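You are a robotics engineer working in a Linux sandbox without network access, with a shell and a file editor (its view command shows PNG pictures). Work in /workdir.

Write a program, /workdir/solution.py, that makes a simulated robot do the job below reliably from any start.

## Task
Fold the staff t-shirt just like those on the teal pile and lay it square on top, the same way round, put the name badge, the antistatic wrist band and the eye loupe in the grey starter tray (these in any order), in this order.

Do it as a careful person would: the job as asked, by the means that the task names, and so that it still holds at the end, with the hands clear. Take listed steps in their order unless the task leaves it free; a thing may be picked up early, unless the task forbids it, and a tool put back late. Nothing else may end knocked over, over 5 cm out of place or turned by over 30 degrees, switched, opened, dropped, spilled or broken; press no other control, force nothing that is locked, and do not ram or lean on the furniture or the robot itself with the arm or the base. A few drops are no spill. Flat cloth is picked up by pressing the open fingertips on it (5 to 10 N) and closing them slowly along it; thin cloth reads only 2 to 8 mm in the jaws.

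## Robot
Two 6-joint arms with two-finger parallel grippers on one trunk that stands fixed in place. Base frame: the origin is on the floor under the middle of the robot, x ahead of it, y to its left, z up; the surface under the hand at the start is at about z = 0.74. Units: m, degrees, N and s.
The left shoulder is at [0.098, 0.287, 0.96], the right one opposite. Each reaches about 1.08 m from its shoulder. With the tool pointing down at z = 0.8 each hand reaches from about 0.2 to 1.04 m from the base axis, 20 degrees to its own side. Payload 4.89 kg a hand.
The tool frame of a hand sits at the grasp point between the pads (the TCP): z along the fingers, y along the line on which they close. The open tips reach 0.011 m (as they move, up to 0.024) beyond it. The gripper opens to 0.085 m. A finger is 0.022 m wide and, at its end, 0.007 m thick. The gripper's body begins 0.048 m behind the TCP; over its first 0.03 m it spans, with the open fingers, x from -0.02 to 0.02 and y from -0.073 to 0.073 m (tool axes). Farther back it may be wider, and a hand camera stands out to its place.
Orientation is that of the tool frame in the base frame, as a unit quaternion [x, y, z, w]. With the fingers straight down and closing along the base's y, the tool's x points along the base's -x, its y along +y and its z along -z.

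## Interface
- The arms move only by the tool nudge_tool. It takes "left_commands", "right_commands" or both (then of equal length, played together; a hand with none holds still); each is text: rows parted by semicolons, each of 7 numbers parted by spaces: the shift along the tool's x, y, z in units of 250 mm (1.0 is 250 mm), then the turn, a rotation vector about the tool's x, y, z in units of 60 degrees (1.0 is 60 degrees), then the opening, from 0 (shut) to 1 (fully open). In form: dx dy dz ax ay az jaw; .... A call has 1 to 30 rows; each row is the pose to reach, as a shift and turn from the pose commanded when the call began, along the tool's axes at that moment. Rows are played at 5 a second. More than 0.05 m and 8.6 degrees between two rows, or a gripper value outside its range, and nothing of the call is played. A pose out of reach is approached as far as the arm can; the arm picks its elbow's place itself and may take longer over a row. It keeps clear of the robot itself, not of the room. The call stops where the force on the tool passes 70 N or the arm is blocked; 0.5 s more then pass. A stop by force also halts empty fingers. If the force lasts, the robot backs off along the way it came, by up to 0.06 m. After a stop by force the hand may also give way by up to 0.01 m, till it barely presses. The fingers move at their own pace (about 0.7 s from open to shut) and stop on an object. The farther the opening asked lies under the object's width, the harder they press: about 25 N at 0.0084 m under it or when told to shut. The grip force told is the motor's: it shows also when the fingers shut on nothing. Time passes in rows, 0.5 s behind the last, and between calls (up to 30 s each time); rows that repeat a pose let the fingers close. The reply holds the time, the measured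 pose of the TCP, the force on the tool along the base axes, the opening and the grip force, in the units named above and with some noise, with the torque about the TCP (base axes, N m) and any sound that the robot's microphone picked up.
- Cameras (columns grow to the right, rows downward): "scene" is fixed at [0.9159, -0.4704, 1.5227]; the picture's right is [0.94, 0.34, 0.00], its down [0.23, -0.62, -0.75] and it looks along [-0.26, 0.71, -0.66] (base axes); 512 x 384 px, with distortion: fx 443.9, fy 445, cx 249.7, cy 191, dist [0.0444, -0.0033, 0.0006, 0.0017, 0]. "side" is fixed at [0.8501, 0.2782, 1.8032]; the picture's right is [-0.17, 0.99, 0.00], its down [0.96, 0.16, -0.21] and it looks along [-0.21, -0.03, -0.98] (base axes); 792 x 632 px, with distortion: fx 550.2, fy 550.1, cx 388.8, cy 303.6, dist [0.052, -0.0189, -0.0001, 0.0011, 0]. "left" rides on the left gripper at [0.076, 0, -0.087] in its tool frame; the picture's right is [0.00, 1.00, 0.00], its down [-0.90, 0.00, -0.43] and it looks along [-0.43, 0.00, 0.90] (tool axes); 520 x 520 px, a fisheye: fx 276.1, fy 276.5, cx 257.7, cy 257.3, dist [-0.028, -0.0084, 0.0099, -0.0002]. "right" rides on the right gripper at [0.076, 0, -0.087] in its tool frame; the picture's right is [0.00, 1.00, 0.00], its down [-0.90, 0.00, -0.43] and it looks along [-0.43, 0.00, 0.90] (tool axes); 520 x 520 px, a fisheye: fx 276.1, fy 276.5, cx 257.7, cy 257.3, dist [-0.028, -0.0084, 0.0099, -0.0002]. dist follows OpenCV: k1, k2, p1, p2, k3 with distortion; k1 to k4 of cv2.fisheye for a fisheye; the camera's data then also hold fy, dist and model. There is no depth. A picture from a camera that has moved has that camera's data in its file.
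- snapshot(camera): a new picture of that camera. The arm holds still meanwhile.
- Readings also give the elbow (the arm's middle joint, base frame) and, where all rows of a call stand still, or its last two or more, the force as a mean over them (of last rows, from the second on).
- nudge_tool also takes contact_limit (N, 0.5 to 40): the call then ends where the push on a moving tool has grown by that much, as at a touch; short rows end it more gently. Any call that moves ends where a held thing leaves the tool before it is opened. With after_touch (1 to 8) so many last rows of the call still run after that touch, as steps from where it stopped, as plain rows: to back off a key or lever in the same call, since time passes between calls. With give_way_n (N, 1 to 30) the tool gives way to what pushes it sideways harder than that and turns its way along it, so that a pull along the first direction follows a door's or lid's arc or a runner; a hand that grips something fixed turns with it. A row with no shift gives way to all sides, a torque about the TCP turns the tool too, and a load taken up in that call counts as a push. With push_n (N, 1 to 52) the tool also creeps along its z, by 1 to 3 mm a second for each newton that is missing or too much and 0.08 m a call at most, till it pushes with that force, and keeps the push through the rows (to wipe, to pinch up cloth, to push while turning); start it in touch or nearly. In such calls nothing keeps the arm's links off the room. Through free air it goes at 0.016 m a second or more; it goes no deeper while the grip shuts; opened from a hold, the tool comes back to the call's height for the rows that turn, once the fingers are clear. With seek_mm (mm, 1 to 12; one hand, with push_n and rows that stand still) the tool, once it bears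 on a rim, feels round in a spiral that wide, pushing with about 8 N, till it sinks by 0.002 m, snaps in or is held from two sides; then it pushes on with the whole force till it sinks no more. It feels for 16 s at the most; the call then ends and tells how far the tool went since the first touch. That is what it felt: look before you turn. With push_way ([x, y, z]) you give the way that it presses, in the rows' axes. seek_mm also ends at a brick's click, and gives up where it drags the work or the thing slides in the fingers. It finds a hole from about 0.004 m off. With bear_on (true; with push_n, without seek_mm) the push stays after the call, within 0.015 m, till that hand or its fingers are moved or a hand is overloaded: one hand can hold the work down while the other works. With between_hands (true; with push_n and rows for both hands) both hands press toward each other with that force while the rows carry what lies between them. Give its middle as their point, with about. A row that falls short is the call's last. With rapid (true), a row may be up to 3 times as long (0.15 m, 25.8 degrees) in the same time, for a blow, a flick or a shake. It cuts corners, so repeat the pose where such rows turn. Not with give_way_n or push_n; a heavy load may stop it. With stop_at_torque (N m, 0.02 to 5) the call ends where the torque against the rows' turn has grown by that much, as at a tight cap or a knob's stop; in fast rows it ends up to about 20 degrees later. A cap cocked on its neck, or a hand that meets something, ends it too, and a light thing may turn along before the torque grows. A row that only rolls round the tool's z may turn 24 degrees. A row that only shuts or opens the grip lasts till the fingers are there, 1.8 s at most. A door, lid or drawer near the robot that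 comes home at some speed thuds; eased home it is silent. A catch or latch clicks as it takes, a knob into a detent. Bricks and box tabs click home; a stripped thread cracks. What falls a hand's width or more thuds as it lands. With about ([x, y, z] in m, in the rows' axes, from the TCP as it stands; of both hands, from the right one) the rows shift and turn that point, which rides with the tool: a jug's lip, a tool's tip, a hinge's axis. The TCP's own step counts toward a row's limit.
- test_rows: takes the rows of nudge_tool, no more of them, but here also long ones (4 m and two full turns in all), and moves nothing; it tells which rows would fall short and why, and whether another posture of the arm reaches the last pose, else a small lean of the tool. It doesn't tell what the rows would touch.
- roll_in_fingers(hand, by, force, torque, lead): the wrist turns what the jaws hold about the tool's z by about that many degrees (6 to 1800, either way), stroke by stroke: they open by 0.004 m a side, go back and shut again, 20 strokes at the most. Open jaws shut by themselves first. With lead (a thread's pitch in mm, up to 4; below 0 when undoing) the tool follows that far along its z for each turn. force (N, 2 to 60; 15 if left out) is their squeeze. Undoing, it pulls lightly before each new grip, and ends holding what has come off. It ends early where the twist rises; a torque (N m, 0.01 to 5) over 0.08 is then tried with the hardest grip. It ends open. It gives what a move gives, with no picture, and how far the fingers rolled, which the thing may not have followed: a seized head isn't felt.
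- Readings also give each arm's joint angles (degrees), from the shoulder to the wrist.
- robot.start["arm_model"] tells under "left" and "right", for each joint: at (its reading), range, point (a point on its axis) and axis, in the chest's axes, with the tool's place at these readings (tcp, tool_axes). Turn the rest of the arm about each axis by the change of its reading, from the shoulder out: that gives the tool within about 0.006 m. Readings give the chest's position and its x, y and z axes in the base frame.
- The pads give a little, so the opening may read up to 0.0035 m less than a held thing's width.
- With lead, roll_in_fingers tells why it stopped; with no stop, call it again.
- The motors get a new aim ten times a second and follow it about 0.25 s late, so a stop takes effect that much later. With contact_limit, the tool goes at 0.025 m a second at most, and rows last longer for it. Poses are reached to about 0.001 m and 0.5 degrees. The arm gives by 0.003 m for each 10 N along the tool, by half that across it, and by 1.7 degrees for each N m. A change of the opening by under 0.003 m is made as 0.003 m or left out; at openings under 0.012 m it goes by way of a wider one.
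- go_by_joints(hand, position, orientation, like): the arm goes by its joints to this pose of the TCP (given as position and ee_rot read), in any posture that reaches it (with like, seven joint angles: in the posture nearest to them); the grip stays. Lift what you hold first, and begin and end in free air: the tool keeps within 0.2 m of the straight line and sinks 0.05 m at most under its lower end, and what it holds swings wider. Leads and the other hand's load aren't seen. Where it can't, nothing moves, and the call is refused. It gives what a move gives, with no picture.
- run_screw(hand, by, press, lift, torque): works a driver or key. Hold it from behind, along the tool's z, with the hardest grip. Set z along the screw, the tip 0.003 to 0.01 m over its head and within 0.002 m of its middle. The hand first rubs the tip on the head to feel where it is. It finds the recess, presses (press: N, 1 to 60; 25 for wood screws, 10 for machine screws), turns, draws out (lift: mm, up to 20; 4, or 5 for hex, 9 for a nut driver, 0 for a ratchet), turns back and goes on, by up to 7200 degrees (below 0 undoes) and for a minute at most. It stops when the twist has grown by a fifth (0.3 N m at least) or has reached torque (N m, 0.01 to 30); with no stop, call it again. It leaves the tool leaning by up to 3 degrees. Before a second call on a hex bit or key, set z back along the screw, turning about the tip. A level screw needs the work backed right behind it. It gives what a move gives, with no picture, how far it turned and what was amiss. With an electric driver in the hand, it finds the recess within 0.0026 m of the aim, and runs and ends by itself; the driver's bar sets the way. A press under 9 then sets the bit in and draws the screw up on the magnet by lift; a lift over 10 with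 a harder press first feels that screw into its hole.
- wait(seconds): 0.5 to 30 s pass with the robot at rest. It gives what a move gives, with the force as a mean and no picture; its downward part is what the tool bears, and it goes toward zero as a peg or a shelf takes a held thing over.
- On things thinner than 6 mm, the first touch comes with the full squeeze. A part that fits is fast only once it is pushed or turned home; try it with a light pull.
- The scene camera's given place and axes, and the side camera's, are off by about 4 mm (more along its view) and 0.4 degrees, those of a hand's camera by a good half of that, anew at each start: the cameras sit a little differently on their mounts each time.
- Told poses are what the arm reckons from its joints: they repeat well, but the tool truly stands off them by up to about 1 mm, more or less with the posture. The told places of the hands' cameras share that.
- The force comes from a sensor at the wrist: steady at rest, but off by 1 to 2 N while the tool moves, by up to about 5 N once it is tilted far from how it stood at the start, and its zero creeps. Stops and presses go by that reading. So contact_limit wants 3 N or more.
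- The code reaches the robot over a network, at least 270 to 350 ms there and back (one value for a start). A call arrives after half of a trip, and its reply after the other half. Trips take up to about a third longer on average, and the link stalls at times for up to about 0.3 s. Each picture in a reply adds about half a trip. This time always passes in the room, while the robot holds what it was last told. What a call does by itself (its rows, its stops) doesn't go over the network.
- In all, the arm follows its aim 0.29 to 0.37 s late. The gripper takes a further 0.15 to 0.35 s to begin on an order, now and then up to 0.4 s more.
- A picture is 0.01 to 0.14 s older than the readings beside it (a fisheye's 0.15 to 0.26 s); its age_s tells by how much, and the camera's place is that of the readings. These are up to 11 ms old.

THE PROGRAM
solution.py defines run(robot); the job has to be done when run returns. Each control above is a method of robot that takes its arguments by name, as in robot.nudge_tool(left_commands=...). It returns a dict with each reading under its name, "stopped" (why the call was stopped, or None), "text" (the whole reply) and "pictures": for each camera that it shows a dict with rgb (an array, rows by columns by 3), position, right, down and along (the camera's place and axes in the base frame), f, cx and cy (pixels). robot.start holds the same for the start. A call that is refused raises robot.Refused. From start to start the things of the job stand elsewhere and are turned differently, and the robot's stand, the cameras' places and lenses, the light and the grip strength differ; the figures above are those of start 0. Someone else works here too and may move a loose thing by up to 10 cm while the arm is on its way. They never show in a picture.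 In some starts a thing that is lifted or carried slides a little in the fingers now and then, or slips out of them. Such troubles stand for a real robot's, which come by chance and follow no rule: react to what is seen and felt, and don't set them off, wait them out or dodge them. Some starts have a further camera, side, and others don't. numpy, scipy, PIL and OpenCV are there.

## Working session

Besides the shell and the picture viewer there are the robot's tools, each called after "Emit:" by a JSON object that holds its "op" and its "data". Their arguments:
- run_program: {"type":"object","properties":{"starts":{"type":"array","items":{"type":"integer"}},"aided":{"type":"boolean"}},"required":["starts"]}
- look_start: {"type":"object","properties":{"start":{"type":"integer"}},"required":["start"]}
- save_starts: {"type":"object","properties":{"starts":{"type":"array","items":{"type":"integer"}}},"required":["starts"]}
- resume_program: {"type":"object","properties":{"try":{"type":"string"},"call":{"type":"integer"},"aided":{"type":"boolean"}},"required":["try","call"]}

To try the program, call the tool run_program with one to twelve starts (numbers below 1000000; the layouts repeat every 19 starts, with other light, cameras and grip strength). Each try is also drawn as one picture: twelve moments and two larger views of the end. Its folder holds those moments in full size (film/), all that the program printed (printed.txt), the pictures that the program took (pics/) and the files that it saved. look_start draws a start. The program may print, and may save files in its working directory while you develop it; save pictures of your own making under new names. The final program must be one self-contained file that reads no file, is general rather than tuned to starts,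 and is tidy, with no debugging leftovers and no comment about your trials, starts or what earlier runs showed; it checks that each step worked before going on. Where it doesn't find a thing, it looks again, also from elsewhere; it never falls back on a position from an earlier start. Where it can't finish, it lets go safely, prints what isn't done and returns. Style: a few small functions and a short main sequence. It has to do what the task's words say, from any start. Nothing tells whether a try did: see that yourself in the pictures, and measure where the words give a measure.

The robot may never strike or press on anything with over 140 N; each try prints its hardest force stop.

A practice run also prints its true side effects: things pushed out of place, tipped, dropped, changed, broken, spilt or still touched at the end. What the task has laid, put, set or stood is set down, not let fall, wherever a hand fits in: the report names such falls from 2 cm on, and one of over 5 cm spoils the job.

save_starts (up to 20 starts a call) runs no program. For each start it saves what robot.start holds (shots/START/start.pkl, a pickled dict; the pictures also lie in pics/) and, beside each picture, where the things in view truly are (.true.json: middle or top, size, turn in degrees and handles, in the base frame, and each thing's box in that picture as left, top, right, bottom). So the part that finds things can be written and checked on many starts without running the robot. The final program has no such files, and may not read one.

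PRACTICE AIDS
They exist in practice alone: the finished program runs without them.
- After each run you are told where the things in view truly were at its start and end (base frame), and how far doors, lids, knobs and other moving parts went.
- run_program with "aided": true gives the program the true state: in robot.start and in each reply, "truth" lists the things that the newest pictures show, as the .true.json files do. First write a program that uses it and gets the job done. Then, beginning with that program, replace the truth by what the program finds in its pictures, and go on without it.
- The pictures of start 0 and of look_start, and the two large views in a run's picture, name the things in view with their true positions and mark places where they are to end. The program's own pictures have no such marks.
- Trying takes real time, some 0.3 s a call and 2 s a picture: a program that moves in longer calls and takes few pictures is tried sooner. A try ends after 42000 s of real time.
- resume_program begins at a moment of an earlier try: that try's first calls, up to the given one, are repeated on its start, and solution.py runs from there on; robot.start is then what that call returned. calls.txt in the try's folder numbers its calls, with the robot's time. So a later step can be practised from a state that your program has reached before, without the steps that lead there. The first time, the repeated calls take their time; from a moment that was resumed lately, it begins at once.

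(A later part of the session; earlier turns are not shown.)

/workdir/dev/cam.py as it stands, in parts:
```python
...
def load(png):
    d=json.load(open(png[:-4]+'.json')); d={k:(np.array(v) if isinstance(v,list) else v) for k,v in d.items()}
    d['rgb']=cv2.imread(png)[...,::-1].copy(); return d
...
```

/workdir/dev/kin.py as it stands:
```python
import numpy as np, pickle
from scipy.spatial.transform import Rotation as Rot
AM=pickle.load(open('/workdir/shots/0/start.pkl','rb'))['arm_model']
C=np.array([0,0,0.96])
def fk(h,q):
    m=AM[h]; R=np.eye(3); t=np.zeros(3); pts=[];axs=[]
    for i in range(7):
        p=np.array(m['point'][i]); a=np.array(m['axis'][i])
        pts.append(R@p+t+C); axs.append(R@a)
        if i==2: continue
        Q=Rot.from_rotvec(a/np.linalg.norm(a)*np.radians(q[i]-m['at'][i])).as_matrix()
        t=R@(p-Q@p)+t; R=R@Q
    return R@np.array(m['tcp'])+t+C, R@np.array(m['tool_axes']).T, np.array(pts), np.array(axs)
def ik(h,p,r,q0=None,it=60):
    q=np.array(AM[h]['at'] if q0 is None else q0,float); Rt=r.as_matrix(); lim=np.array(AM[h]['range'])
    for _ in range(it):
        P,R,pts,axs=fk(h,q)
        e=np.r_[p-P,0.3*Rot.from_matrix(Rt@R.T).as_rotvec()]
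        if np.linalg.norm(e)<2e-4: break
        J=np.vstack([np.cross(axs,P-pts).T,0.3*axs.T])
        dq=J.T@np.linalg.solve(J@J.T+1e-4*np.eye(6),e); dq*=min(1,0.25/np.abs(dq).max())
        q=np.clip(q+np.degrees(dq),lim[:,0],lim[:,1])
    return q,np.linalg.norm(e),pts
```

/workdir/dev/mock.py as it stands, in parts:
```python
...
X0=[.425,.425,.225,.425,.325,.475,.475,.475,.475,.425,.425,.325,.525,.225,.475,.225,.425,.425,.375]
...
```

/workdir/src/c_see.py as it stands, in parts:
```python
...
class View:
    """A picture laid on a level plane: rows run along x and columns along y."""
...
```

```bash
cd /workdir; cat dev/build.py dev/mock.py dev/m1.py dev/sheet.py dev/pics.py dev/cam.py dev/t4.py
```

```text
import sys,re
def build(parts,final=False,out='/workdir/solution.py'):
    s=''.join(open('/workdir/src/'+p+'.py').read() for p in parts)
    if final:
        s=re.sub(r'# DBG-BEGIN.*?# DBG-END\n\n\n','',s,flags=re.S)
        s=''.join(l for l in s.splitlines(True) if not l.rstrip().endswith('# DBG'))
    open(out,'w').write(s.rstrip()+'\n')
if __name__=='__main__':
    a=sys.argv[1:]; final='--final' in a; a=[x for x in a if x!='--final']; build(['a_head','dbg']+a,final)
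"""Kinematic stand-in for the robot: checks reach and room clearance of a program's motions."""
import numpy as np, pickle, json, glob, sys
from scipy.spatial.transform import Rotation as Rot
from kin import fk, ik
X0=[.425,.425,.225,.425,.325,.475,.475,.475,.475,.425,.425,.325,.525,.225,.475,.225,.425,.425,.375]
def segdist(a,b,c,d):
    t=np.linspace(0,1,8)[:,None]; return np.linalg.norm((a+(b-a)*t)[:,None]-(c+(d-c)*t)[None],axis=-1).min()
class Mock:
    class Refused(Exception): pass
    def __init__(s,k,quiet=False):
        s.start=pickle.load(open(f'/workdir/shots/{k}/start.pkl','rb')); s.x0=X0[k%19]; s.wall=0.57+(0.05 if k in(17,18) else 0)
        T={}
        for f in glob.glob(f'/workdir/shots/{k}/pics/*.true.json'):
            for t in json.load(open(f))['things']: T[t['name']]=t
        s.start['truth']=list(T.values())
        s.q={h:np.array(s.start[h+'_joint angles']) for h in('left','right')}; s.jaw={'left':1,'right':1}; s.t=0; s.n=0; s.quiet=quiet
    def reply(s):
        r=dict(s.start); r['pictures']={}; r['time_s']=s.t; r['text']=''
        for h in s.q:
            P,R,pts,_=fk(h,s.q[h]); r[h+'_position']=P.round(4).tolist(); r[h+'_ee_rot']=Rot.from_matrix(R).as_quat().tolist(); r[h+'_joint angles']=s.q[h].tolist(); r[h+'_grip_width']=max(0.004,0.085*s.jaw[h]); r[h+'_elbow']=pts[3].tolist()
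        return r
    def chain(s,h):
        P,R,pts,_=fk(h,s.q[h]); return np.array([pts[3],pts[4],pts[5],pts[6],P-R[:,2]*0.06]),P+R@[0.076,0,-0.087],P
    def nudge_tool(s,left_commands=None,right_commands=None,**kw):
        s.n+=1
        rows={h:np.array([[float(v) for v in r.split()] for r in c.split(';')]) for h,c in(('left',left_commands),('right',right_commands)) if c}
        base={h:fk(h,s.q[h])[:2] for h in rows}; n=len(next(iter(rows.values()))); assert n<=30 and all(len(v)==n for v in rows.values())
        k=3 if kw.get('rapid') else 1
        for h,v in rows.items():
            w=np.vstack([np.zeros(7),v]); assert np.linalg.norm(np.diff(w[:,:3],axis=0),axis=1).max()*0.25<=0.05*k+1e-6,'row too long'
            r=Rot.from_rotvec(w[:,3:6]*60,degrees=True); assert np.degrees((r[:-1].inv()*r[1:]).magnitude()).max()<=8.6*k,'turn too long'
        bad={}
        def note(key,v,lim):
            if v<lim: bad[key]=min(bad.get(key,9),round(float(v),3))
        for i in range(n):
            for h,v in rows.items():
                P,R=base[h]; p=P+R@(v[i,:3]*0.25); r=Rot.from_matrix(R)*Rot.from_rotvec(v[i,3:6]*60,degrees=True)
                q,e,_=ik(h,p,r,s.q[h],it=25); note(h+' jump',-np.abs(q-s.q[h]).max(),-25*k); s.q[h]=q; s.jaw[h]=v[i,6]; note(h+' reach',-e,-0.003)
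                c,cam,P=s.chain(h)
                note(h+' wall',s.wall-c[:,1].max()-0.06,0.01)
                note(h+' table',min([c[j,2]-0.74-0.05 for j in range(4) if c[j,0]>s.x0-0.05]+[cam[2]-0.76 if cam[0]>s.x0-0.02 else 1]),0.005)
                note(h+' shelf',min(np.hypot(max(s.x0+0.5-x,0),max(1.46-z,z-1.54,0))-0.06 for x,y,z in np.vstack([c,P])),0.02)
                note(h+' trunk',min(np.hypot(max(x-0.16,0),max(z-0.96,0.85-z,0))-0.05 for x,y,z in np.vstack([c[1:],P])),0.01)
                note(h+' wrist sing',abs(np.sin(np.radians(q[5]))),0.17)
            a,b=s.chain('left')[0],s.chain('right')[0]
            note('arms',min(segdist(a[u],a[u+1],b[w],b[w+1]) for u in range(4) for w in range(4))-0.12,0.02)
        s.t+=n*0.2+0.9
        if bad and not s.quiet: print('  !! call',s.n,bad,{h:fk(h,s.q[h])[0].round(2).tolist() for h in rows})
        s.bad=bad
        return s.reply()
    def wait(s,seconds): s.t+=seconds; return s.reply()
    def snapshot(s,camera): s.n+=1; s.t+=0.4; return {'pictures':{camera:s.start['pictures'].get(camera)},'stopped':None}
if __name__=='__main__':
    import os; sys.path.insert(0,'/workdir'); import solution; os.makedirs('/tmp/mock',exist_ok=True); os.chdir('/tmp/mock')
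    solution.QUIET=True
    for k in sys.argv[1:]:
        m=Mock(int(k)); print('== start',k,'x0',m.x0); solution.run(m); print('time',round(m.t),'calls',m.n)
import sys,os; sys.path.insert(0,'/workdir'); import solution as S, numpy as np, cam
from mock import Mock,X0
os.makedirs('/tmp/mock',exist_ok=True); os.chdir('/tmp/mock'); S.QUIET=True; S.show=lambda *a,**k:None; S.log=lambda *a:print('    ',*a) if a[0]=='shift' else None
PY={2:-.6,13:-.6,15:-.607,17:-.584,18:-.537}
for k in map(int,sys.argv[1:]):
    S.TWO=k//19%2==1; k%=19
    m=Mock(k); x0=m.x0; own=[t for t in m.start['truth'] if 'staff' in t['name']][0]['own_corners']
    S.front_edge=lambda v:x0
    S.lobe=lambda v,c:(np.array(own[2][:2]),145)
    S.tip_of=lambda v,c,e:(np.array([min(x0+0.25,0.66),0.0]),10)
    S.match_outline=lambda v,c,b,p,g,s,t:(g,0)
    S.View.cloth=lambda s,w=None:np.ones(s.seen.shape,bool)
    S.rough_pile=lambda v:np.linalg.norm(v.xy-[x0+.23,-.63],axis=-1)<.1
    S.stretch=lambda a,most:most-0.012
    def init(s,*p): s.height=0.038; s.frame=S.Frame((x0+.222,PY.get(k,-.635)),181); s.size=np.array([.279,.35]); s.mask=None
    S.Pile.__init__=init
    def locate(s,v,w): s.frame=S.Frame((x0+.222,v.xy[w][:,1].min()-0.16),181)
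    S.Pile.locate=locate
    ends=iter([.692,.37,.18,-.145])
    S.edge=lambda f,p,ax,sg,span:np.array([1,1])*(0.143*sg if ax==0 else next(ends))
    print('== start',k,x0); S.run(m); print('time',round(m.t),'calls',m.n)
import sys,glob,cv2,numpy as np
# sheet.py run tags cols [scale] [y_left y_right]: crops of the saved top views, one per start and tag
run,tags,cols=sys.argv[1],sys.argv[2].split(','),int(sys.argv[3]); sc=float(sys.argv[4]) if len(sys.argv)>4 else 1
yl,yr=(float(sys.argv[5]),float(sys.argv[6])) if len(sys.argv)>6 else (0.35,-0.85)
X0=[.425,.425,.225,.425,.325,.475,.475,.475,.475,.425,.425,.325,.525,.225,.475,.225,.425,.425,.375]
ims=[]
for d in sorted(sum([glob.glob(f'/workdir/runs/{r}*') for r in run.split(',')],[])):
    k=int(d.split('start')[1].split('_')[0]); x0=X0[k%19]
    for f in sorted(sum([glob.glob(d+f'/v*_{t}.png') for t in tags],[])):
        im=cv2.imread(f); r=int((1.35-x0-0.7)/0.002); im=im[r:r+375,int((0.62-yl)/0.002):int((0.62-yr)/0.002)]
        im=cv2.resize(im,None,fx=sc,fy=sc,interpolation=cv2.INTER_AREA if sc<1 else cv2.INTER_CUBIC); cv2.putText(im,d.split('/')[-1].replace('start','')+' '+f.split('/')[-1][1:-4],(3,14),0,0.5,(0,0,255),1); ims.append(im)
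while len(ims)%cols: ims.append(ims[0]*0)
cv2.imwrite('/tmp/m.jpg',np.vstack([np.hstack(ims[i:i+cols]) for i in range(0,len(ims),cols)]),[1,88])
import cv2,glob,numpy as np,sys
# pics.py pattern first cols [crop l t r b] [scale]
fs=sorted(glob.glob('/workdir/runs/'+sys.argv[1]))[int(sys.argv[2]):]; cols=int(sys.argv[3])
l,t,r,b=map(int,sys.argv[4:8]) if len(sys.argv)>7 else (0,0,520,520); sc=float(sys.argv[8]) if len(sys.argv)>8 else 1
ims=[]
for f in fs:
    im=cv2.imread(f); c=np.zeros((640,800,3),np.uint8); c[:im.shape[0],:im.shape[1]]=im
    c=cv2.resize(c[t:b,l:r],None,fx=sc,fy=sc,interpolation=cv2.INTER_CUBIC if sc>1 else cv2.INTER_AREA); cv2.putText(c,f.split('/')[-3].replace('start','')+' '+f.split('/')[-1][:-4],(5,16),0,0.5,(0,0,255),1); ims.append(c)
while len(ims)%cols: ims.append(ims[0]*0)
cv2.imwrite('/tmp/m.jpg',np.vstack([np.hstack(ims[i:i+cols]) for i in range(0,len(ims),cols)]),[1,88]); print(len(fs))
import numpy as np, cv2, json, pickle
def load(png):
    d=json.load(open(png[:-4]+'.json')); d={k:(np.array(v) if isinstance(v,list) else v) for k,v in d.items()}
    d['rgb']=cv2.imread(png)[...,::-1].copy(); return d
def project(pic,P):
    d=np.asarray(P,float)-pic['position']
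    x,y,z=d@pic['right'],d@pic['down'],d@pic['along']; k=pic['dist']
    if pic['model']=='fisheye':
        r=np.hypot(x,y)+1e-12; t=np.arctan2(r,z); t2=t*t
        s=t*(1+t2*(k[0]+t2*(k[1]+t2*(k[2]+t2*k[3]))))/r; u,v=x*s,y*s
    else:
        z=np.maximum(z,1e-3); a,b=x/z,y/z; r2=np.minimum(a*a+b*b,2); s=1+r2*(k[0]+r2*(k[1]+r2*k[4]))
        u=a*s+2*k[2]*a*b+k[3]*(r2+2*a*a); v=b*s+k[2]*(r2+2*b*b)+2*k[3]*a*b
    return np.stack([pic['cx']+pic['f']*u,pic['cy']+pic['fy']*v],-1)
def rays(pic,uv):
    uv=np.asarray(uv,float); sh=uv.shape[:-1]
    K=np.array([[pic['f'],0,pic['cx']],[0,pic['fy'],pic['cy']],[0,0,1]])
    if pic['model']=='fisheye':
        a=(uv[...,0]-pic['cx'])/pic['f']; b=(uv[...,1]-pic['cy'])/pic['fy']; td=np.hypot(a,b)+1e-12; t=td.copy(); k=pic['dist']
        for _ in range(8): t2=t*t; t=td/(1+t2*(k[0]+t2*(k[1]+t2*(k[2]+t2*k[3]))))
        d=np.stack([np.sin(t)*a/td,np.sin(t)*b/td,np.cos(t)],-1)
    else:
        n=cv2.undistortPoints(uv.reshape(-1,1,2),K,np.array(pic['dist'],float)).reshape(sh+(2,)); d=np.concatenate([n,np.ones(sh+(1,))],-1)
    d=d@np.array([pic['right'],pic['down'],pic['along']]); return d/np.linalg.norm(d,axis=-1,keepdims=True)
def hit(pic,uv,z):
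    d=rays(pic,uv); return pic['position']+d*((z-pic['position'][2])/d[...,2])[...,None]
def ortho(pic,z=0.74,x0=0.2,x1=1.3,y0=-0.9,y1=0.7,res=0.002,grid=True):
    # as the robot sees it: up = +x, left = +y
    X,Y=np.meshgrid(np.arange(x1,x0,-res),np.arange(y1,y0,-res),indexing='ij')
    uv=project(pic,np.stack([X,Y,np.full_like(X,z)],-1)).astype(np.float32)
    im=cv2.remap(pic['rgb'],uv[...,0],uv[...,1],cv2.INTER_CUBIC)[...,::-1].copy()
    if grid:
        for x in np.arange(np.ceil(x0*10),x1*10)/10:
            r=int(round((x1-x)/res)); cv2.putText(im,'%.1f'%x,(0,r),0,0.4,(0,0,255),1)
            for y in np.arange(np.ceil(y0*10),y1*10)/10: cv2.drawMarker(im,(int(round((y1-y)/res)),r),(0,0,255),0,5,1)
        for y in np.arange(np.ceil(y0*10),y1*10)/10: cv2.putText(im,'%.1f'%y,(int((y1-y)/res)-10,12),0,0.4,(0,0,255),1)
    return im
def tri(pics,uvs):
    A=np.zeros((3,3));b=np.zeros(3)
    for p,uv in zip(pics,uvs):
        d=rays(p,np.array(uv,float)); M=np.eye(3)-np.outer(d,d); A+=M; b+=M@p['position']
    return np.linalg.solve(A,b)
import sys,os,glob,pickle,json; sys.path.insert(0,'/workdir'); from solution import *; import cam
from mock import X0
def truths(k):
    T={}
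    for f in glob.glob(f'/workdir/shots/{k%19}/pics/*.true.json'):
        for t in json.load(open(f))['things']: T[t['name']]=t
    return T
N={'name badge':'name badge','wrist band':'antistatic wrist band','eye loupe':'eye loupe','tray':'grey starter tray inside'}
for f in sorted(glob.glob('/workdir/runs/007*/pics/007_left.png')):
    k=int(f.split('start')[1].split('/')[0]); x0=X0[k%19]; p=cam.load(f); T=truths(k); out=[]
    for n,tn in N.items():
        fr=find(p,n,(x0+0.005,0.02),(x0+0.55,0.6)); t=T[tn]; c=np.array((t.get('centre') or t['top'])[:2])
        out.append('%s %.2f %s %d'%(n[:6],find.contrast,np.round((find.frame.origin-c)*1000).astype(int),wrap(find.frame.down-t['yaw'],180)))
    print(k,' | '.join(out))
```

```bash
cd /workdir; ls runs/009_start24 runs/009_start24/pics; cat runs/009_start24/printed.txt; cat runs/009_start24/trace.txt | cut -c1-220 | grep -v own
```

```text
runs/009_start24:
bench.pkl
calls.txt
film
film.png
pics
printed.txt
solution.py
trace.txt
v01_trail.png
v02_diagonal.png
v03_flat.png
v04_double.png
v05_parked.png
v06_pushed.png
v07_laid.png
v08_done.png

runs/009_start24/pics:
000_left.json
000_left.png
000_right.json
000_right.png
000_scene.json
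000_scene.png
000_side.json
000_side.png
002_right.json
002_right.png
004_right.json
004_right.png
007_right.json
007_right.png
014_left.json
014_left.png
025_right.json
025_right.png
039_right.json
039_right.png
050_right.json
050_right.png
059_scene.json
059_scene.png
065_right.json
065_right.png
071_right.json
071_right.png
080_scene.json
080_scene.png
086_right.json
086_right.png
092_right.json
092_right.png
094_right.json
094_right.png
V 1 x0 0.48
span 0.657 flat 88.667 0.004 crease [-0.141, -0.147] end [0.703, 0.693] shoulder [-0.121, 0.073]
double [-0.137, -0.147] [0.326, 0.324]
parked [-0.122, -0.089] [0.126, 0.148] [0.206, 0.188] [-0.102, -0.093]
shift 0.24 room 0.349
pile [0.003, 0.226] 180.0 [0.288, 0.356]
   t=2.5/2 l[0.361, 0.429, 1.036] f[0.0, 0.4, -0.2] w85.1 r[0.546, -0.182, 1.264] f[-0.1, -0.1, 0.7] w85.1  
   t=4.5/5 l[0.361, 0.429, 1.036] f[-0.5, 0.3, -0.3] w85.1 r[0.675, -0.182, 1.283] f[0.3, -0.4, 0.3] w85.1  
   t=9.4/9 l[0.361, 0.429, 1.036] f[-0.1, 0.3, -0.1] w85.1 r[0.723, -0.647, 1.128] f[0.0, 0.0, 0.1] w85.1  
   t=15.1/76 l[0.361, 0.429, 1.036] f[-0.1, 0.3, -0.2] w85.1 r[0.707, -0.231, 0.774] f[0.1, 0.4, 0.2] w42.5  
   t=19.4/287 l[0.36, 0.429, 1.036] f[0.1, 0.2, 0.0] w85.1 r[0.708, -0.231, 0.767] f[0.9, -0.3, 7.7] w4.4 {'push_n': 7, 'push_way': [0.0028, -0.0005, 1.0]} 
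   t=25.0/455 l[0.45, 0.3, 1.103] f[-0.1, 0.4, -0.3] w85.1 r[0.646, 0.021, 1.533] f[1.6, -2.0, 0.5] w3.7  
   t=28.8/532 l[0.64, 0.08, 1.044] f[0.0, 0.1, 0.2] w85.1 r[0.653, -0.419, 1.142] f[0.1, -0.3, 0.2] w3.7  
   t=32.7/615 l[0.682, 0.028, 0.77] f[0.4, 0.1, 0.6] w43.3 r[0.653, -0.419, 1.142] f[0.0, 0.1, 0.9] w3.7  
   t=40.9/733 l[0.683, 0.028, 0.765] f[0.7, 1.3, 8.1] w5.6 r[0.652, -0.419, 1.142] f[0.4, 0.0, 0.8] w3.7 {'push_n': 7, 'push_way': [-0.001, -0.0017, 1.0]} 
   t=45.4/790 l[0.885, 0.204, 1.242] f[-1.1, -3.0, -2.8] w5.6 r[0.884, -0.538, 1.246] f[0.4, -0.7, 1.1] w3.3  
   t=49.4/842 l[0.511, 0.203, 0.815] f[0.1, -0.8, 0.2] w5.2 r[0.511, -0.532, 0.834] f[0.5, 0.3, -0.2] w3.3  
   t=52.0/874 l[0.51, 0.203, 0.815] f[0.0, -0.3, 0.1] w5.2 r[0.511, -0.532, 0.933] f[0.2, -0.2, -0.2] w34.0  
   t=54.9/908 l[0.51, 0.203, 0.815] f[0.0, -0.4, -0.1] w5.2 r[0.728, -0.251, 1.184] f[0.8, -0.5, 0.1] w84.7  
   t=60.7/989 l[0.51, 0.203, 0.815] f[0.1, -0.3, -0.3] w5.2 r[0.872, -0.289, 0.771] f[0.2, -0.6, 0.7] w43.3  
   t=69.0/1102 l[0.51, 0.203, 0.815] f[0.0, -0.1, -0.2] w5.2 r[0.872, -0.289, 0.766] f[1.1, -0.8, 7.3] w4.4 {'push_n': 7, 'push_way': [-0.0005, 0.0089, 1.0]} 
   t=73.7/1171 l[0.911, 0.219, 1.341] f[-1.7, -1.9, -2.6] w5.2 r[0.909, -0.366, 1.269] f[1.2, -2.0, 1.4] w4.4  
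   t=78.0/1223 l[0.911, 0.217, 1.341] f[-1.6, -3.9, -3.2] w5.2 r[0.909, -0.44, 1.259] f[1.3, 1.5, 2.3] w4.4 {'contact_limit': 3.5} stopped in row 2 (right hand): the force on the tool changed by as much as was asked; the
   t=85.1/1345 l[0.538, 0.223, 0.836] f[-0.8, -1.3, -0.6] w5.2 r[0.522, -0.411, 0.776] f[1.1, -0.5, 1.3] w4.1  
   t=87.2/1392 l[0.615, 0.215, 0.779] f[-0.4, 0.5, -0.4] w5.2 r[0.523, -0.408, 0.776] f[0.9, -1.3, 1.6] w4.1  
   t=89.9/1435 l[0.615, 0.216, 0.878] f[0.2, 0.5, -0.9] w34.0 r[0.523, -0.408, 0.876] f[0.3, -1.1, 1.2] w34.0  
   t=93.7/1439 l[0.45, 0.299, 1.104] f[-0.2, 0.4, -0.4] w34.0 r[0.697, -0.203, 1.224] f[-0.4, -0.6, 0.3] w85.1  
   t=98.7/1451 l[0.538, 0.208, 0.772] f[0.2, -0.1, 0.2] w42.2 r[0.753, 0.186, 0.77] f[0.8, 0.1, 0.3] w42.9  
   t=106.9/1587 l[0.539, 0.208, 0.766] f[0.5, -1.3, 7.0] w1.9 r[0.753, 0.186, 0.771] f[0.8, 0.0, 0.5] w43.3 {'push_n': 7, 'push_way': [-0.004, 0.0, 1.0]} 
   t=110.7/1669 l[0.539, 0.208, 0.766] f[1.0, -1.0, 7.0] w1.9 r[0.754, 0.186, 0.768] f[0.7, 0.2, 6.3] w3.7 {'push_n': 7, 'push_way': [-0.255, 0.0011, 0.9669]} 
   t=117.0/1795 l[0.525, -0.412, 0.783] f[-0.3, 0.0, -0.3] w1.9 r[0.738, -0.431, 0.785] f[-0.6, 0.7, 0.5] w3.7  
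   t=119.8/1839 l[0.525, -0.412, 0.883] f[-0.1, 0.3, -1.1] w34.0 r[0.738, -0.431, 0.885] f[0.0, -0.2, -0.1] w33.7  
   t=124.8/1843 l[0.449, 0.3, 1.105] f[0.0, 0.1, -0.9] w34.0 r[0.698, -0.302, 1.224] f[0.2, -0.1, 0.3] w85.1  
   t=129.7/1863 l[0.529, -0.17, 0.778] f[0.0, 0.6, 0.5] w42.9 r[0.528, -0.415, 0.778] f[0.1, 0.0, 0.7] w43.3  
   t=137.4/2054 l[0.53, -0.17, 0.774] f[1.4, -0.1, 7.0] w7.0 r[0.528, -0.415, 0.778] f[0.4, 0.2, 0.8] w43.3 {'push_n': 7, 'push_way': [-0.0028, 0.0, 1.0]} 
   t=145.8/2245 l[0.53, -0.17, 0.774] f[1.3, -0.2, 6.9] w6.7 r[0.528, -0.416, 0.772] f[-0.5, 0.1, 7.9] w4.4 {'push_n': 7, 'push_way': [0.0, 0.0028, 1.0]} 
   t=152.8/2392 l[0.798, 0.215, 1.289] f[-0.7, -0.9, -1.3] w5.2 r[0.791, -0.035, 1.291] f[0.2, 0.1, 0.9] w3.7  
   t=154.3/2426 l[0.796, 0.217, 1.293] f[0.0, -0.8, -1.9] w5.2 r[0.794, -0.035, 1.291] f[-0.3, 0.0, 0.9] w3.7  
   t=161.7/2571 l[0.79, 0.217, 0.798] f[-0.9, -0.2, 0.3] w5.2 r[0.787, -0.033, 0.797] f[-0.3, 0.7, 0.2] w3.3  
   t=163.7/2611 l[0.804, 0.215, 0.78] f[-1.3, 0.3, 3.9] w4.4 r[0.804, -0.03, 0.78] f[-0.7, 0.7, 0.8] w3.3  
   t=166.5/2645 l[0.804, 0.215, 0.879] f[0.2, 0.9, 0.1] w34.4 r[0.805, -0.03, 0.88] f[0.0, 0.0, 0.2] w34.4  
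   t=170.2/2647 l[0.451, 0.301, 1.105] f[0.2, 0.5, 0.1] w34.4 r[0.671, -0.006, 1.164] f[0.5, -0.2, 0.7] w85.1  
   t=177.8/2654 l[0.451, 0.301, 1.105] f[0.1, 0.5, 0.0] w34.4 r[0.704, -0.75, 0.765] f[0.1, -3.9, 7.4] w85.5  
   t=181.4/2661 l[0.45, 0.301, 1.105] f[0.2, 0.4, 0.0] w34.4 r[0.704, -0.559, 0.766] f[-0.6, -9.3, 17.8] w88.1  
   t=183.4/2663 l[0.451, 0.301, 1.105] f[-0.7, 0.3, 0.0] w34.4 r[0.702, -0.583, 0.894] f[0.0, 0.5, 0.4] w85.1  
   t=186.8/2665 l[0.451, 0.301, 1.105] f[-0.6, 0.2, -0.2] w34.4 r[0.723, -0.394, 1.124] f[-0.4, -0.4, -0.1] w85.1  
   t=191.4/2676 l[0.81, 0.215, 0.78] f[0.0, 0.5, 0.3] w42.5 r[0.788, -0.03, 0.778] f[0.0, 0.3, 1.2] w43.3  
   t=199.6/2793 l[0.809, 0.214, 0.773] f[-1.7, 0.3, 6.8] w6.3 r[0.788, -0.03, 0.778] f[-0.4, 0.1, 1.0] w43.3 {'push_n': 7, 'push_way': [0.0028, -0.0057, 1.0]} 
   t=208.8/2956 l[0.809, 0.215, 0.773] f[-1.4, -1.2, 7.2] w6.3 r[0.788, -0.03, 0.77] f[-1.7, -0.5, 7.1] w7.8 {'push_n': 7, 'push_way': [0.0, 0.0, 1.0]} 
   t=216.7/3052 l[0.534, -0.159, 1.32] f[-0.8, -0.2, -2.0] w4.8 r[0.757, -0.241, 1.324] f[0.4, 0.7, 0.2] w6.3  
   t=220.2/3100 l[0.533, -0.27, 1.322] f[-1.1, -0.5, -1.8] w4.8 r[0.779, -0.281, 1.326] f[-0.4, 0.4, 0.7] w6.3  
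   t=227.6/3208 l[0.54, -0.293, 0.83] f[-0.1, -0.2, 0.2] w4.4 r[0.784, -0.296, 0.83] f[0.3, -0.5, 0.6] w6.3  
   t=228.8/3230 l[0.54, -0.28, 0.816] f[-0.1, -2.6, 4.6] w4.8 r[0.786, -0.278, 0.815] f[-1.1, -2.6, 3.7] w7.0  
   t=232.3/3284 l[0.539, -0.279, 0.913] f[-0.4, 0.6, -0.7] w33.7 r[0.786, -0.279, 0.913] f[0.0, -0.1, 0.1] w34.0  
   t=236.4/3288 l[0.449, 0.299, 1.103] f[-0.6, 0.3, 0.0] w33.7 r[0.682, -0.408, 1.143] f[0.1, 0.2, 0.4] w84.7  
   t=243.9/3309 l[0.449, 0.3, 1.103] f[-1.2, 1.1, -0.1] w33.7 r[0.708, -0.41, 0.761] f[0.8, 1.2, -0.9] w84.7  
   t=245.7/3333 l[0.449, 0.3, 1.103] f[-1.0, 1.0, -0.1] w33.7 r[0.705, -0.469, 0.76] f[0.3, 1.5, 0.0] w85.1  
   t=247.7/3341 l[0.449, 0.3, 1.103] f[-0.7, 0.7, 0.1] w33.7 r[0.705, -0.44, 0.904] f[0.6, -0.4, 0.3] w84.7  
   t=251.0/3344 l[0.449, 0.3, 1.103] f[-0.7, 0.6, 0.2] w33.7 r[0.723, -0.634, 1.144] f[0.2, 0.6, 0.0] w85.1  
   t=254.3/3347 l[0.449, 0.3, 1.103] f[-0.4, 0.5, -0.4] w33.7 r[0.752, -0.334, 0.914] f[-0.1, 0.4, 0.8] w84.7  
```

```bash
cd /workdir; python3 dev/sheet.py 009_start24 trail,diagonal,flat,double,parked,pushed,laid,done 3 0.9
```

```text
(no output)
```

View /tmp/m.jpg

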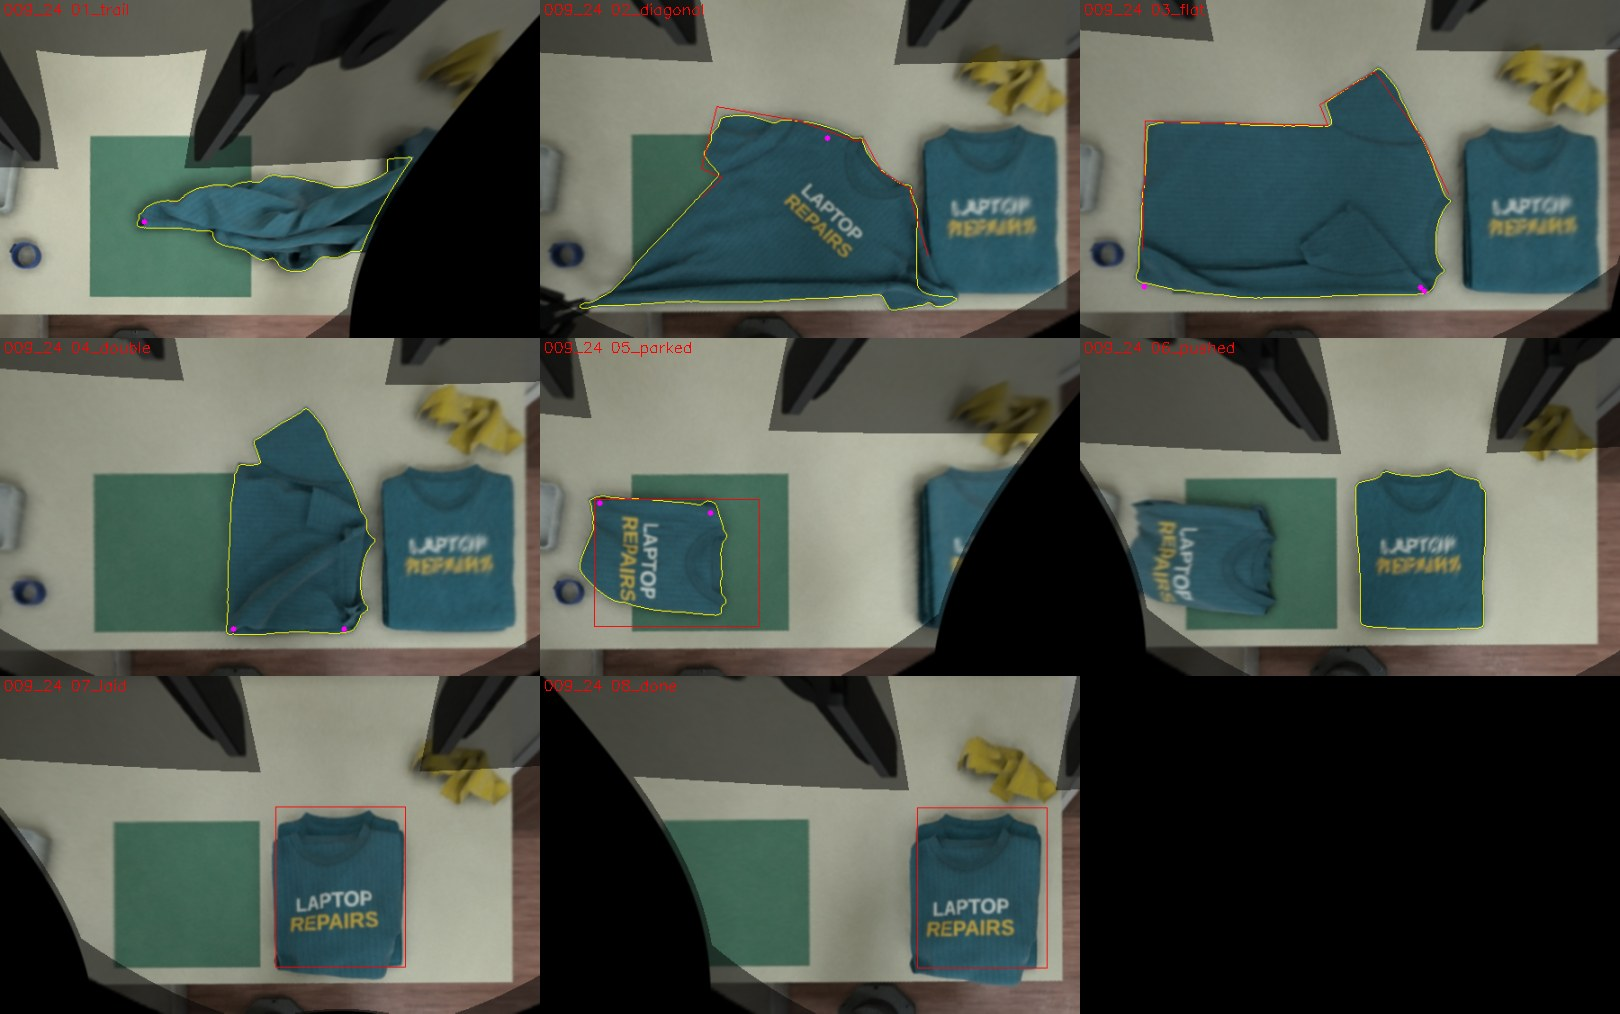

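View /workdir/start0/pics/000_side.png

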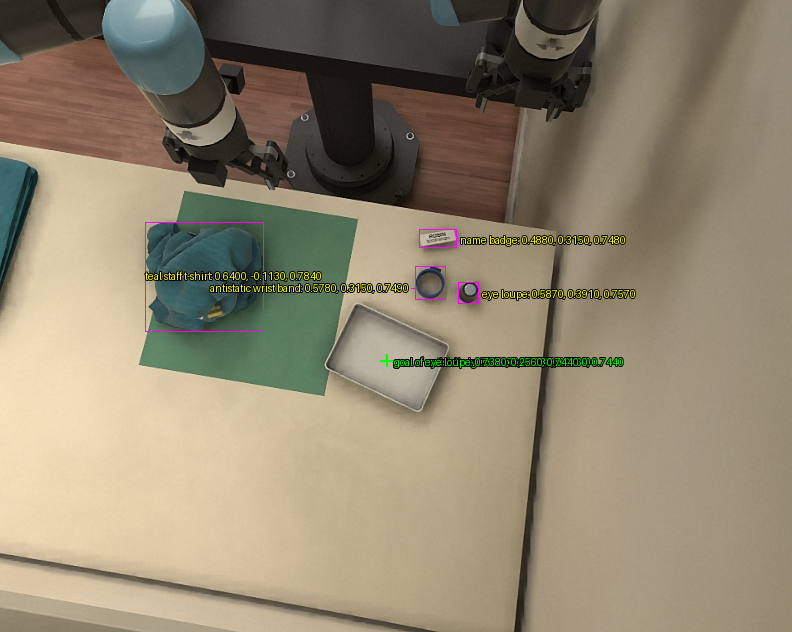

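```bash
cd /workdir; python3 dev/pics.py '007*/pics/007_left.png' 0 3 0 0 520 400 1.0; cd dev; python3 t4.py; python3 - <<'E'
import glob,json
for k in range(19):
    T={}
    for f in glob.glob(f'/workdir/shots/{k}/pics/*.true.json'):
        for t in json.load(open(f))['things']: T[t['name']]=t
    print(k,' | '.join('%s %s %d'%(n[-5:],(t.get('centre') or t['top'])[:2],t['yaw']) for n,t in sorted(T.items()) if 'shirt' not in n and 'pile' not in n))
print(T.keys())
E
```

```text
6
0 name b 0.70 [-2  1] 0 | wrist  0.04 [-30   7] -18 | eye lo 0.24 [-157 -131] 16 | tray 0.82 [-4  2] 0
12 name b 0.60 [ 2 -2] 0 | wrist  0.01 [  8 -10] -35 | eye lo 0.70 [  46 -373] -89 | tray 0.78 [-2 -1] 1
15 name b 0.59 [ 2 -2] -1 | wrist  0.04 [ -9 -11] -57 | eye lo 0.45 [-176 -229] -47 | tray 0.85 [-2 -2] -1
18 name b 0.61 [ 3 -4] -1 | wrist  0.02 [-29   1] -38 | eye lo 0.45 [  8 -17] 65 | tray 0.86 [-1 -5] 0
2 name b 0.43 [ 315 -117] 89 | wrist  0.03 [ -9 -13] -25 | eye lo 0.65 [-5 -7] 71 | tray 0.77 [-8 -4] 0
5 name b 0.57 [-4  2] -1 | wrist  0.00 [-52  -5] -89 | eye lo 0.15 [-156 -207] -36 | tray 0.82 [-6  2] 1
0  band [0.578, 0.315] -102 | loupe [0.587, 0.391] -166 | nside [0.738, 0.256] -106 | badge [0.488, 0.315] 110
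1  band [0.589, 0.281] 7 | loupe [0.608, 0.432] -14 | nside [0.739, 0.326] -82 | badge [0.503, 0.354] -145
2  band [0.375, 0.289] 55 | loupe [0.421, 0.435] -71 |  tray [0.562, 0.31] -94 | nside [0.562, 0.31] -94 | badge [0.297, 0.359] 175
3  band [0.585, 0.312] -86 | loupe [0.575, 0.43] -67 | nside [0.726, 0.388] -95 | badge [0.495, 0.344] 163
4  band [0.465, 0.276] -81 | loupe [0.453, 0.423] -40 |  tray [0.649, 0.384] -98 | nside [0.649, 0.384] -98 | badge [0.384, 0.349] 157
5  band [0.612, 0.289] 149 | loupe [0.638, 0.405] -84 | nside [0.788, 0.408] -99 | badge [0.566, 0.398] 125
6  band [0.624, 0.299] -102 | loupe [0.61, 0.421] -120 | nside [0.797, 0.287] -78 | badge [0.532, 0.339] 136
7  band [0.616, 0.274] -109 | loupe [0.617, 0.39] -88 | nside [0.777, 0.305] -96 | badge [0.534, 0.363] -72
8  band [0.639, 0.311] -63 | loupe [0.618, 0.411] -71 |  tray [0.786, 0.256] -101 | nside [0.786, 0.256] -101 | badge [0.548, 0.323] -63
9  band [0.561, 0.288] -96 | loupe [0.617, 0.408] -27 | nside [0.75, 0.308] -92 | badge [0.488, 0.31] -77
10  band [0.59, 0.309] -74 | loupe [0.606, 0.417] 171 | nside [0.744, 0.345] -107 | badge [0.506, 0.316] -113
11  band [0.492, 0.292] -111 | loupe [0.508, 0.44] -168 |  tray [0.637, 0.309] -102 | nside [0.637, 0.309] -102 | badge [0.417, 0.381] 149
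12  band [0.682, 0.286] 95 | loupe [0.686, 0.393] 89 | nside [0.87, 0.359] -91 | badge [0.598, 0.396] 164
13  band [0.403, 0.276] -83 | loupe [0.403, 0.391] -4 |  tray [0.537, 0.411] -87 | nside [0.537, 0.411] -87 | badge [0.316, 0.31] -118
14  band [0.631, 0.333] -88 | loupe [0.622, 0.429] -103 | nside [0.768, 0.385] -83 | badge [0.544, 0.4] 148
15  band [0.401, 0.277] -93 | loupe [0.406, 0.361] -103 |  tray [0.552, 0.24] -93 | nside [0.552, 0.24] -93 | badge [0.306, 0.328] -43
16  band [0.579, 0.31] -173 | loupe [0.588, 0.395] 154 |  tray [0.723, 0.35] -84 | nside [0.723, 0.35] -84 | badge [0.483, 0.317] -4
17  band [0.576, 0.325] -95 | loupe [0.556, 0.475] 119 |  tray [0.728, 0.304] -70 | nside [0.728, 0.304] -70 | badge [0.497, 0.373] -125
18  band [0.527, 0.335] -82 | loupe [0.486, 0.489] -65 |  tray [0.679, 0.367] -104 | nside [0.679, 0.367] -104 | badge [0.441, 0.39] 127
dict_keys(['teal staff t-shirt', 'name badge', 'grey starter tray inside', 'antistatic wrist band', 'eye loupe', 'grey starter tray'])
```

View /tmp/m.jpg

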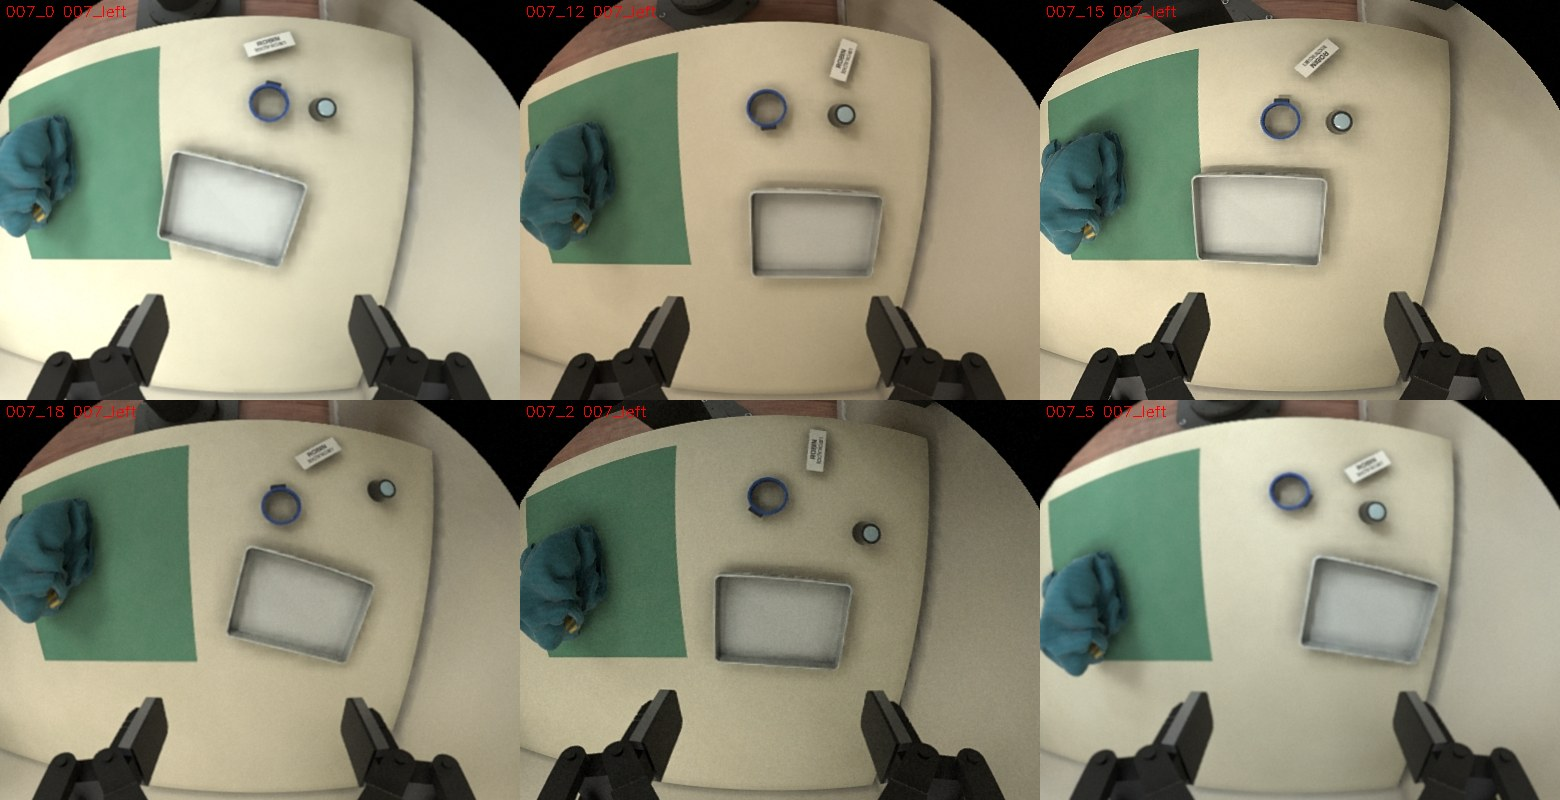

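```bash
cd /workdir/dev; cat > t5.py <<'E'
import sys,os,glob,pickle,json; sys.path.insert(0,'/workdir'); from solution import *; import cam
from mock import X0
def truths(k):
    T={}
    for f in glob.glob(f'/workdir/shots/{k%19}/pics/*.true.json'):
        for t in json.load(open(f))['things']: T[t['name']]=t
    return T
rows=[]
for n,h in (('name badge',0.016),('antistatic wrist band',0.019),('eye loupe',0.034)):
    row=[]
    for f in sorted(glob.glob('/workdir/runs/007*/pics/007_left.png')):
        k=int(f.split('start')[1].split('/')[0]); p=cam.load(f); t=truths(k)[n]; c=np.array((t.get('centre') or t['top'])[:2])
        v=View(p,h,c-0.05,c+0.05,0.0004); row.append(np.clip(v.tone[:250,:250]*200,0,255)[::-1,::-1,::-1].astype(np.uint8))
        r=np.linalg.norm(v.xy-c,axis=-1)
        if k in(0,2,12): print(n[-5:],k,' '.join('%d:%s'%(a*1000,np.round(np.median(v.tone[(r>a)&(r<a+0.003)],0)*100).astype(int).tolist()) for a in np.arange(0,0.033,0.004)))
    rows.append(np.hstack(row))
    print(t)
cv2.imwrite('/tmp/m.jpg',np.vstack(rows))
E
python3 t5.py
```

```text
badge 0 0:[88, 90, 97] 4:[80, 82, 88] 8:[85, 87, 94] 12:[83, 85, 90] 16:[82, 83, 84] 20:[86, 86, 87] 24:[89, 89, 89] 28:[90, 90, 90] 32:[90, 90, 89]
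badge 12 0:[91, 95, 101] 4:[83, 85, 90] 8:[87, 89, 95] 12:[86, 88, 93] 16:[79, 79, 80] 20:[82, 83, 80] 24:[88, 88, 85] 28:[91, 91, 88] 32:[93, 94, 91]
badge 2 0:[71, 73, 76] 4:[81, 82, 86] 8:[69, 69, 72] 12:[71, 72, 74] 16:[69, 69, 70] 20:[68, 67, 64] 24:[73, 71, 68] 28:[76, 76, 72] 32:[77, 76, 72]
{'name': 'name badge', 'centre': [0.566, 0.398, 0.748], 'size': [0.07, 0.024, 0.016], 'yaw': 125.0, 'tilt': 0, 'foot_top_z': [0.74, 0.756], 'box': [229, 292, 274, 323]}
 band 0 0:[66, 66, 66] 4:[65, 65, 65] 8:[62, 62, 62] 12:[56, 56, 57] 16:[45, 46, 47] 20:[38, 40, 53] 24:[37, 44, 69] 28:[62, 64, 73] 32:[77, 77, 78]
 band 12 0:[71, 70, 70] 4:[68, 68, 67] 8:[63, 63, 63] 12:[58, 58, 58] 16:[51, 52, 52] 20:[43, 45, 56] 24:[32, 40, 64] 28:[64, 67, 81] 32:[86, 86, 86]
 band 2 0:[62, 62, 62] 4:[60, 60, 60] 8:[57, 57, 56] 12:[50, 50, 51] 16:[40, 42, 52] 20:[39, 40, 52] 24:[37, 39, 52] 28:[59, 58, 60] 32:[70, 69, 68]
{'name': 'antistatic wrist band', 'centre': [0.612, 0.289, 0.749], 'size': [0.056, 0.06, 0.019], 'yaw': 149.0, 'tilt': 0, 'foot_top_z': [0.74, 0.759], 'box': [171, 309, 207, 343]}
loupe 0 0:[74, 86, 98] 4:[73, 85, 97] 8:[65, 74, 84] 12:[42, 44, 45] 16:[56, 56, 55] 20:[71, 70, 69] 24:[79, 78, 78] 28:[84, 84, 83] 32:[88, 87, 87]
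loupe 12 0:[76, 88, 100] 4:[76, 88, 99] 8:[69, 79, 89] 12:[43, 45, 46] 16:[67, 66, 63] 20:[78, 77, 74] 24:[84, 85, 82] 28:[88, 89, 86] 32:[90, 90, 88]
loupe 2 0:[64, 74, 84] 4:[61, 70, 78] 8:[60, 61, 59] 12:[65, 65, 62] 16:[64, 62, 59] 20:[69, 67, 62] 24:[73, 71, 66] 28:[77, 75, 70] 32:[80, 78, 73]
{'name': 'eye loupe', 'centre': [0.638, 0.405, 0.757], 'size': [0.038, 0.038, 0.034], 'yaw': -84.0, 'tilt': 0, 'foot_top_z': [0.74, 0.774], 'box': [245, 328, 267, 355]}
```

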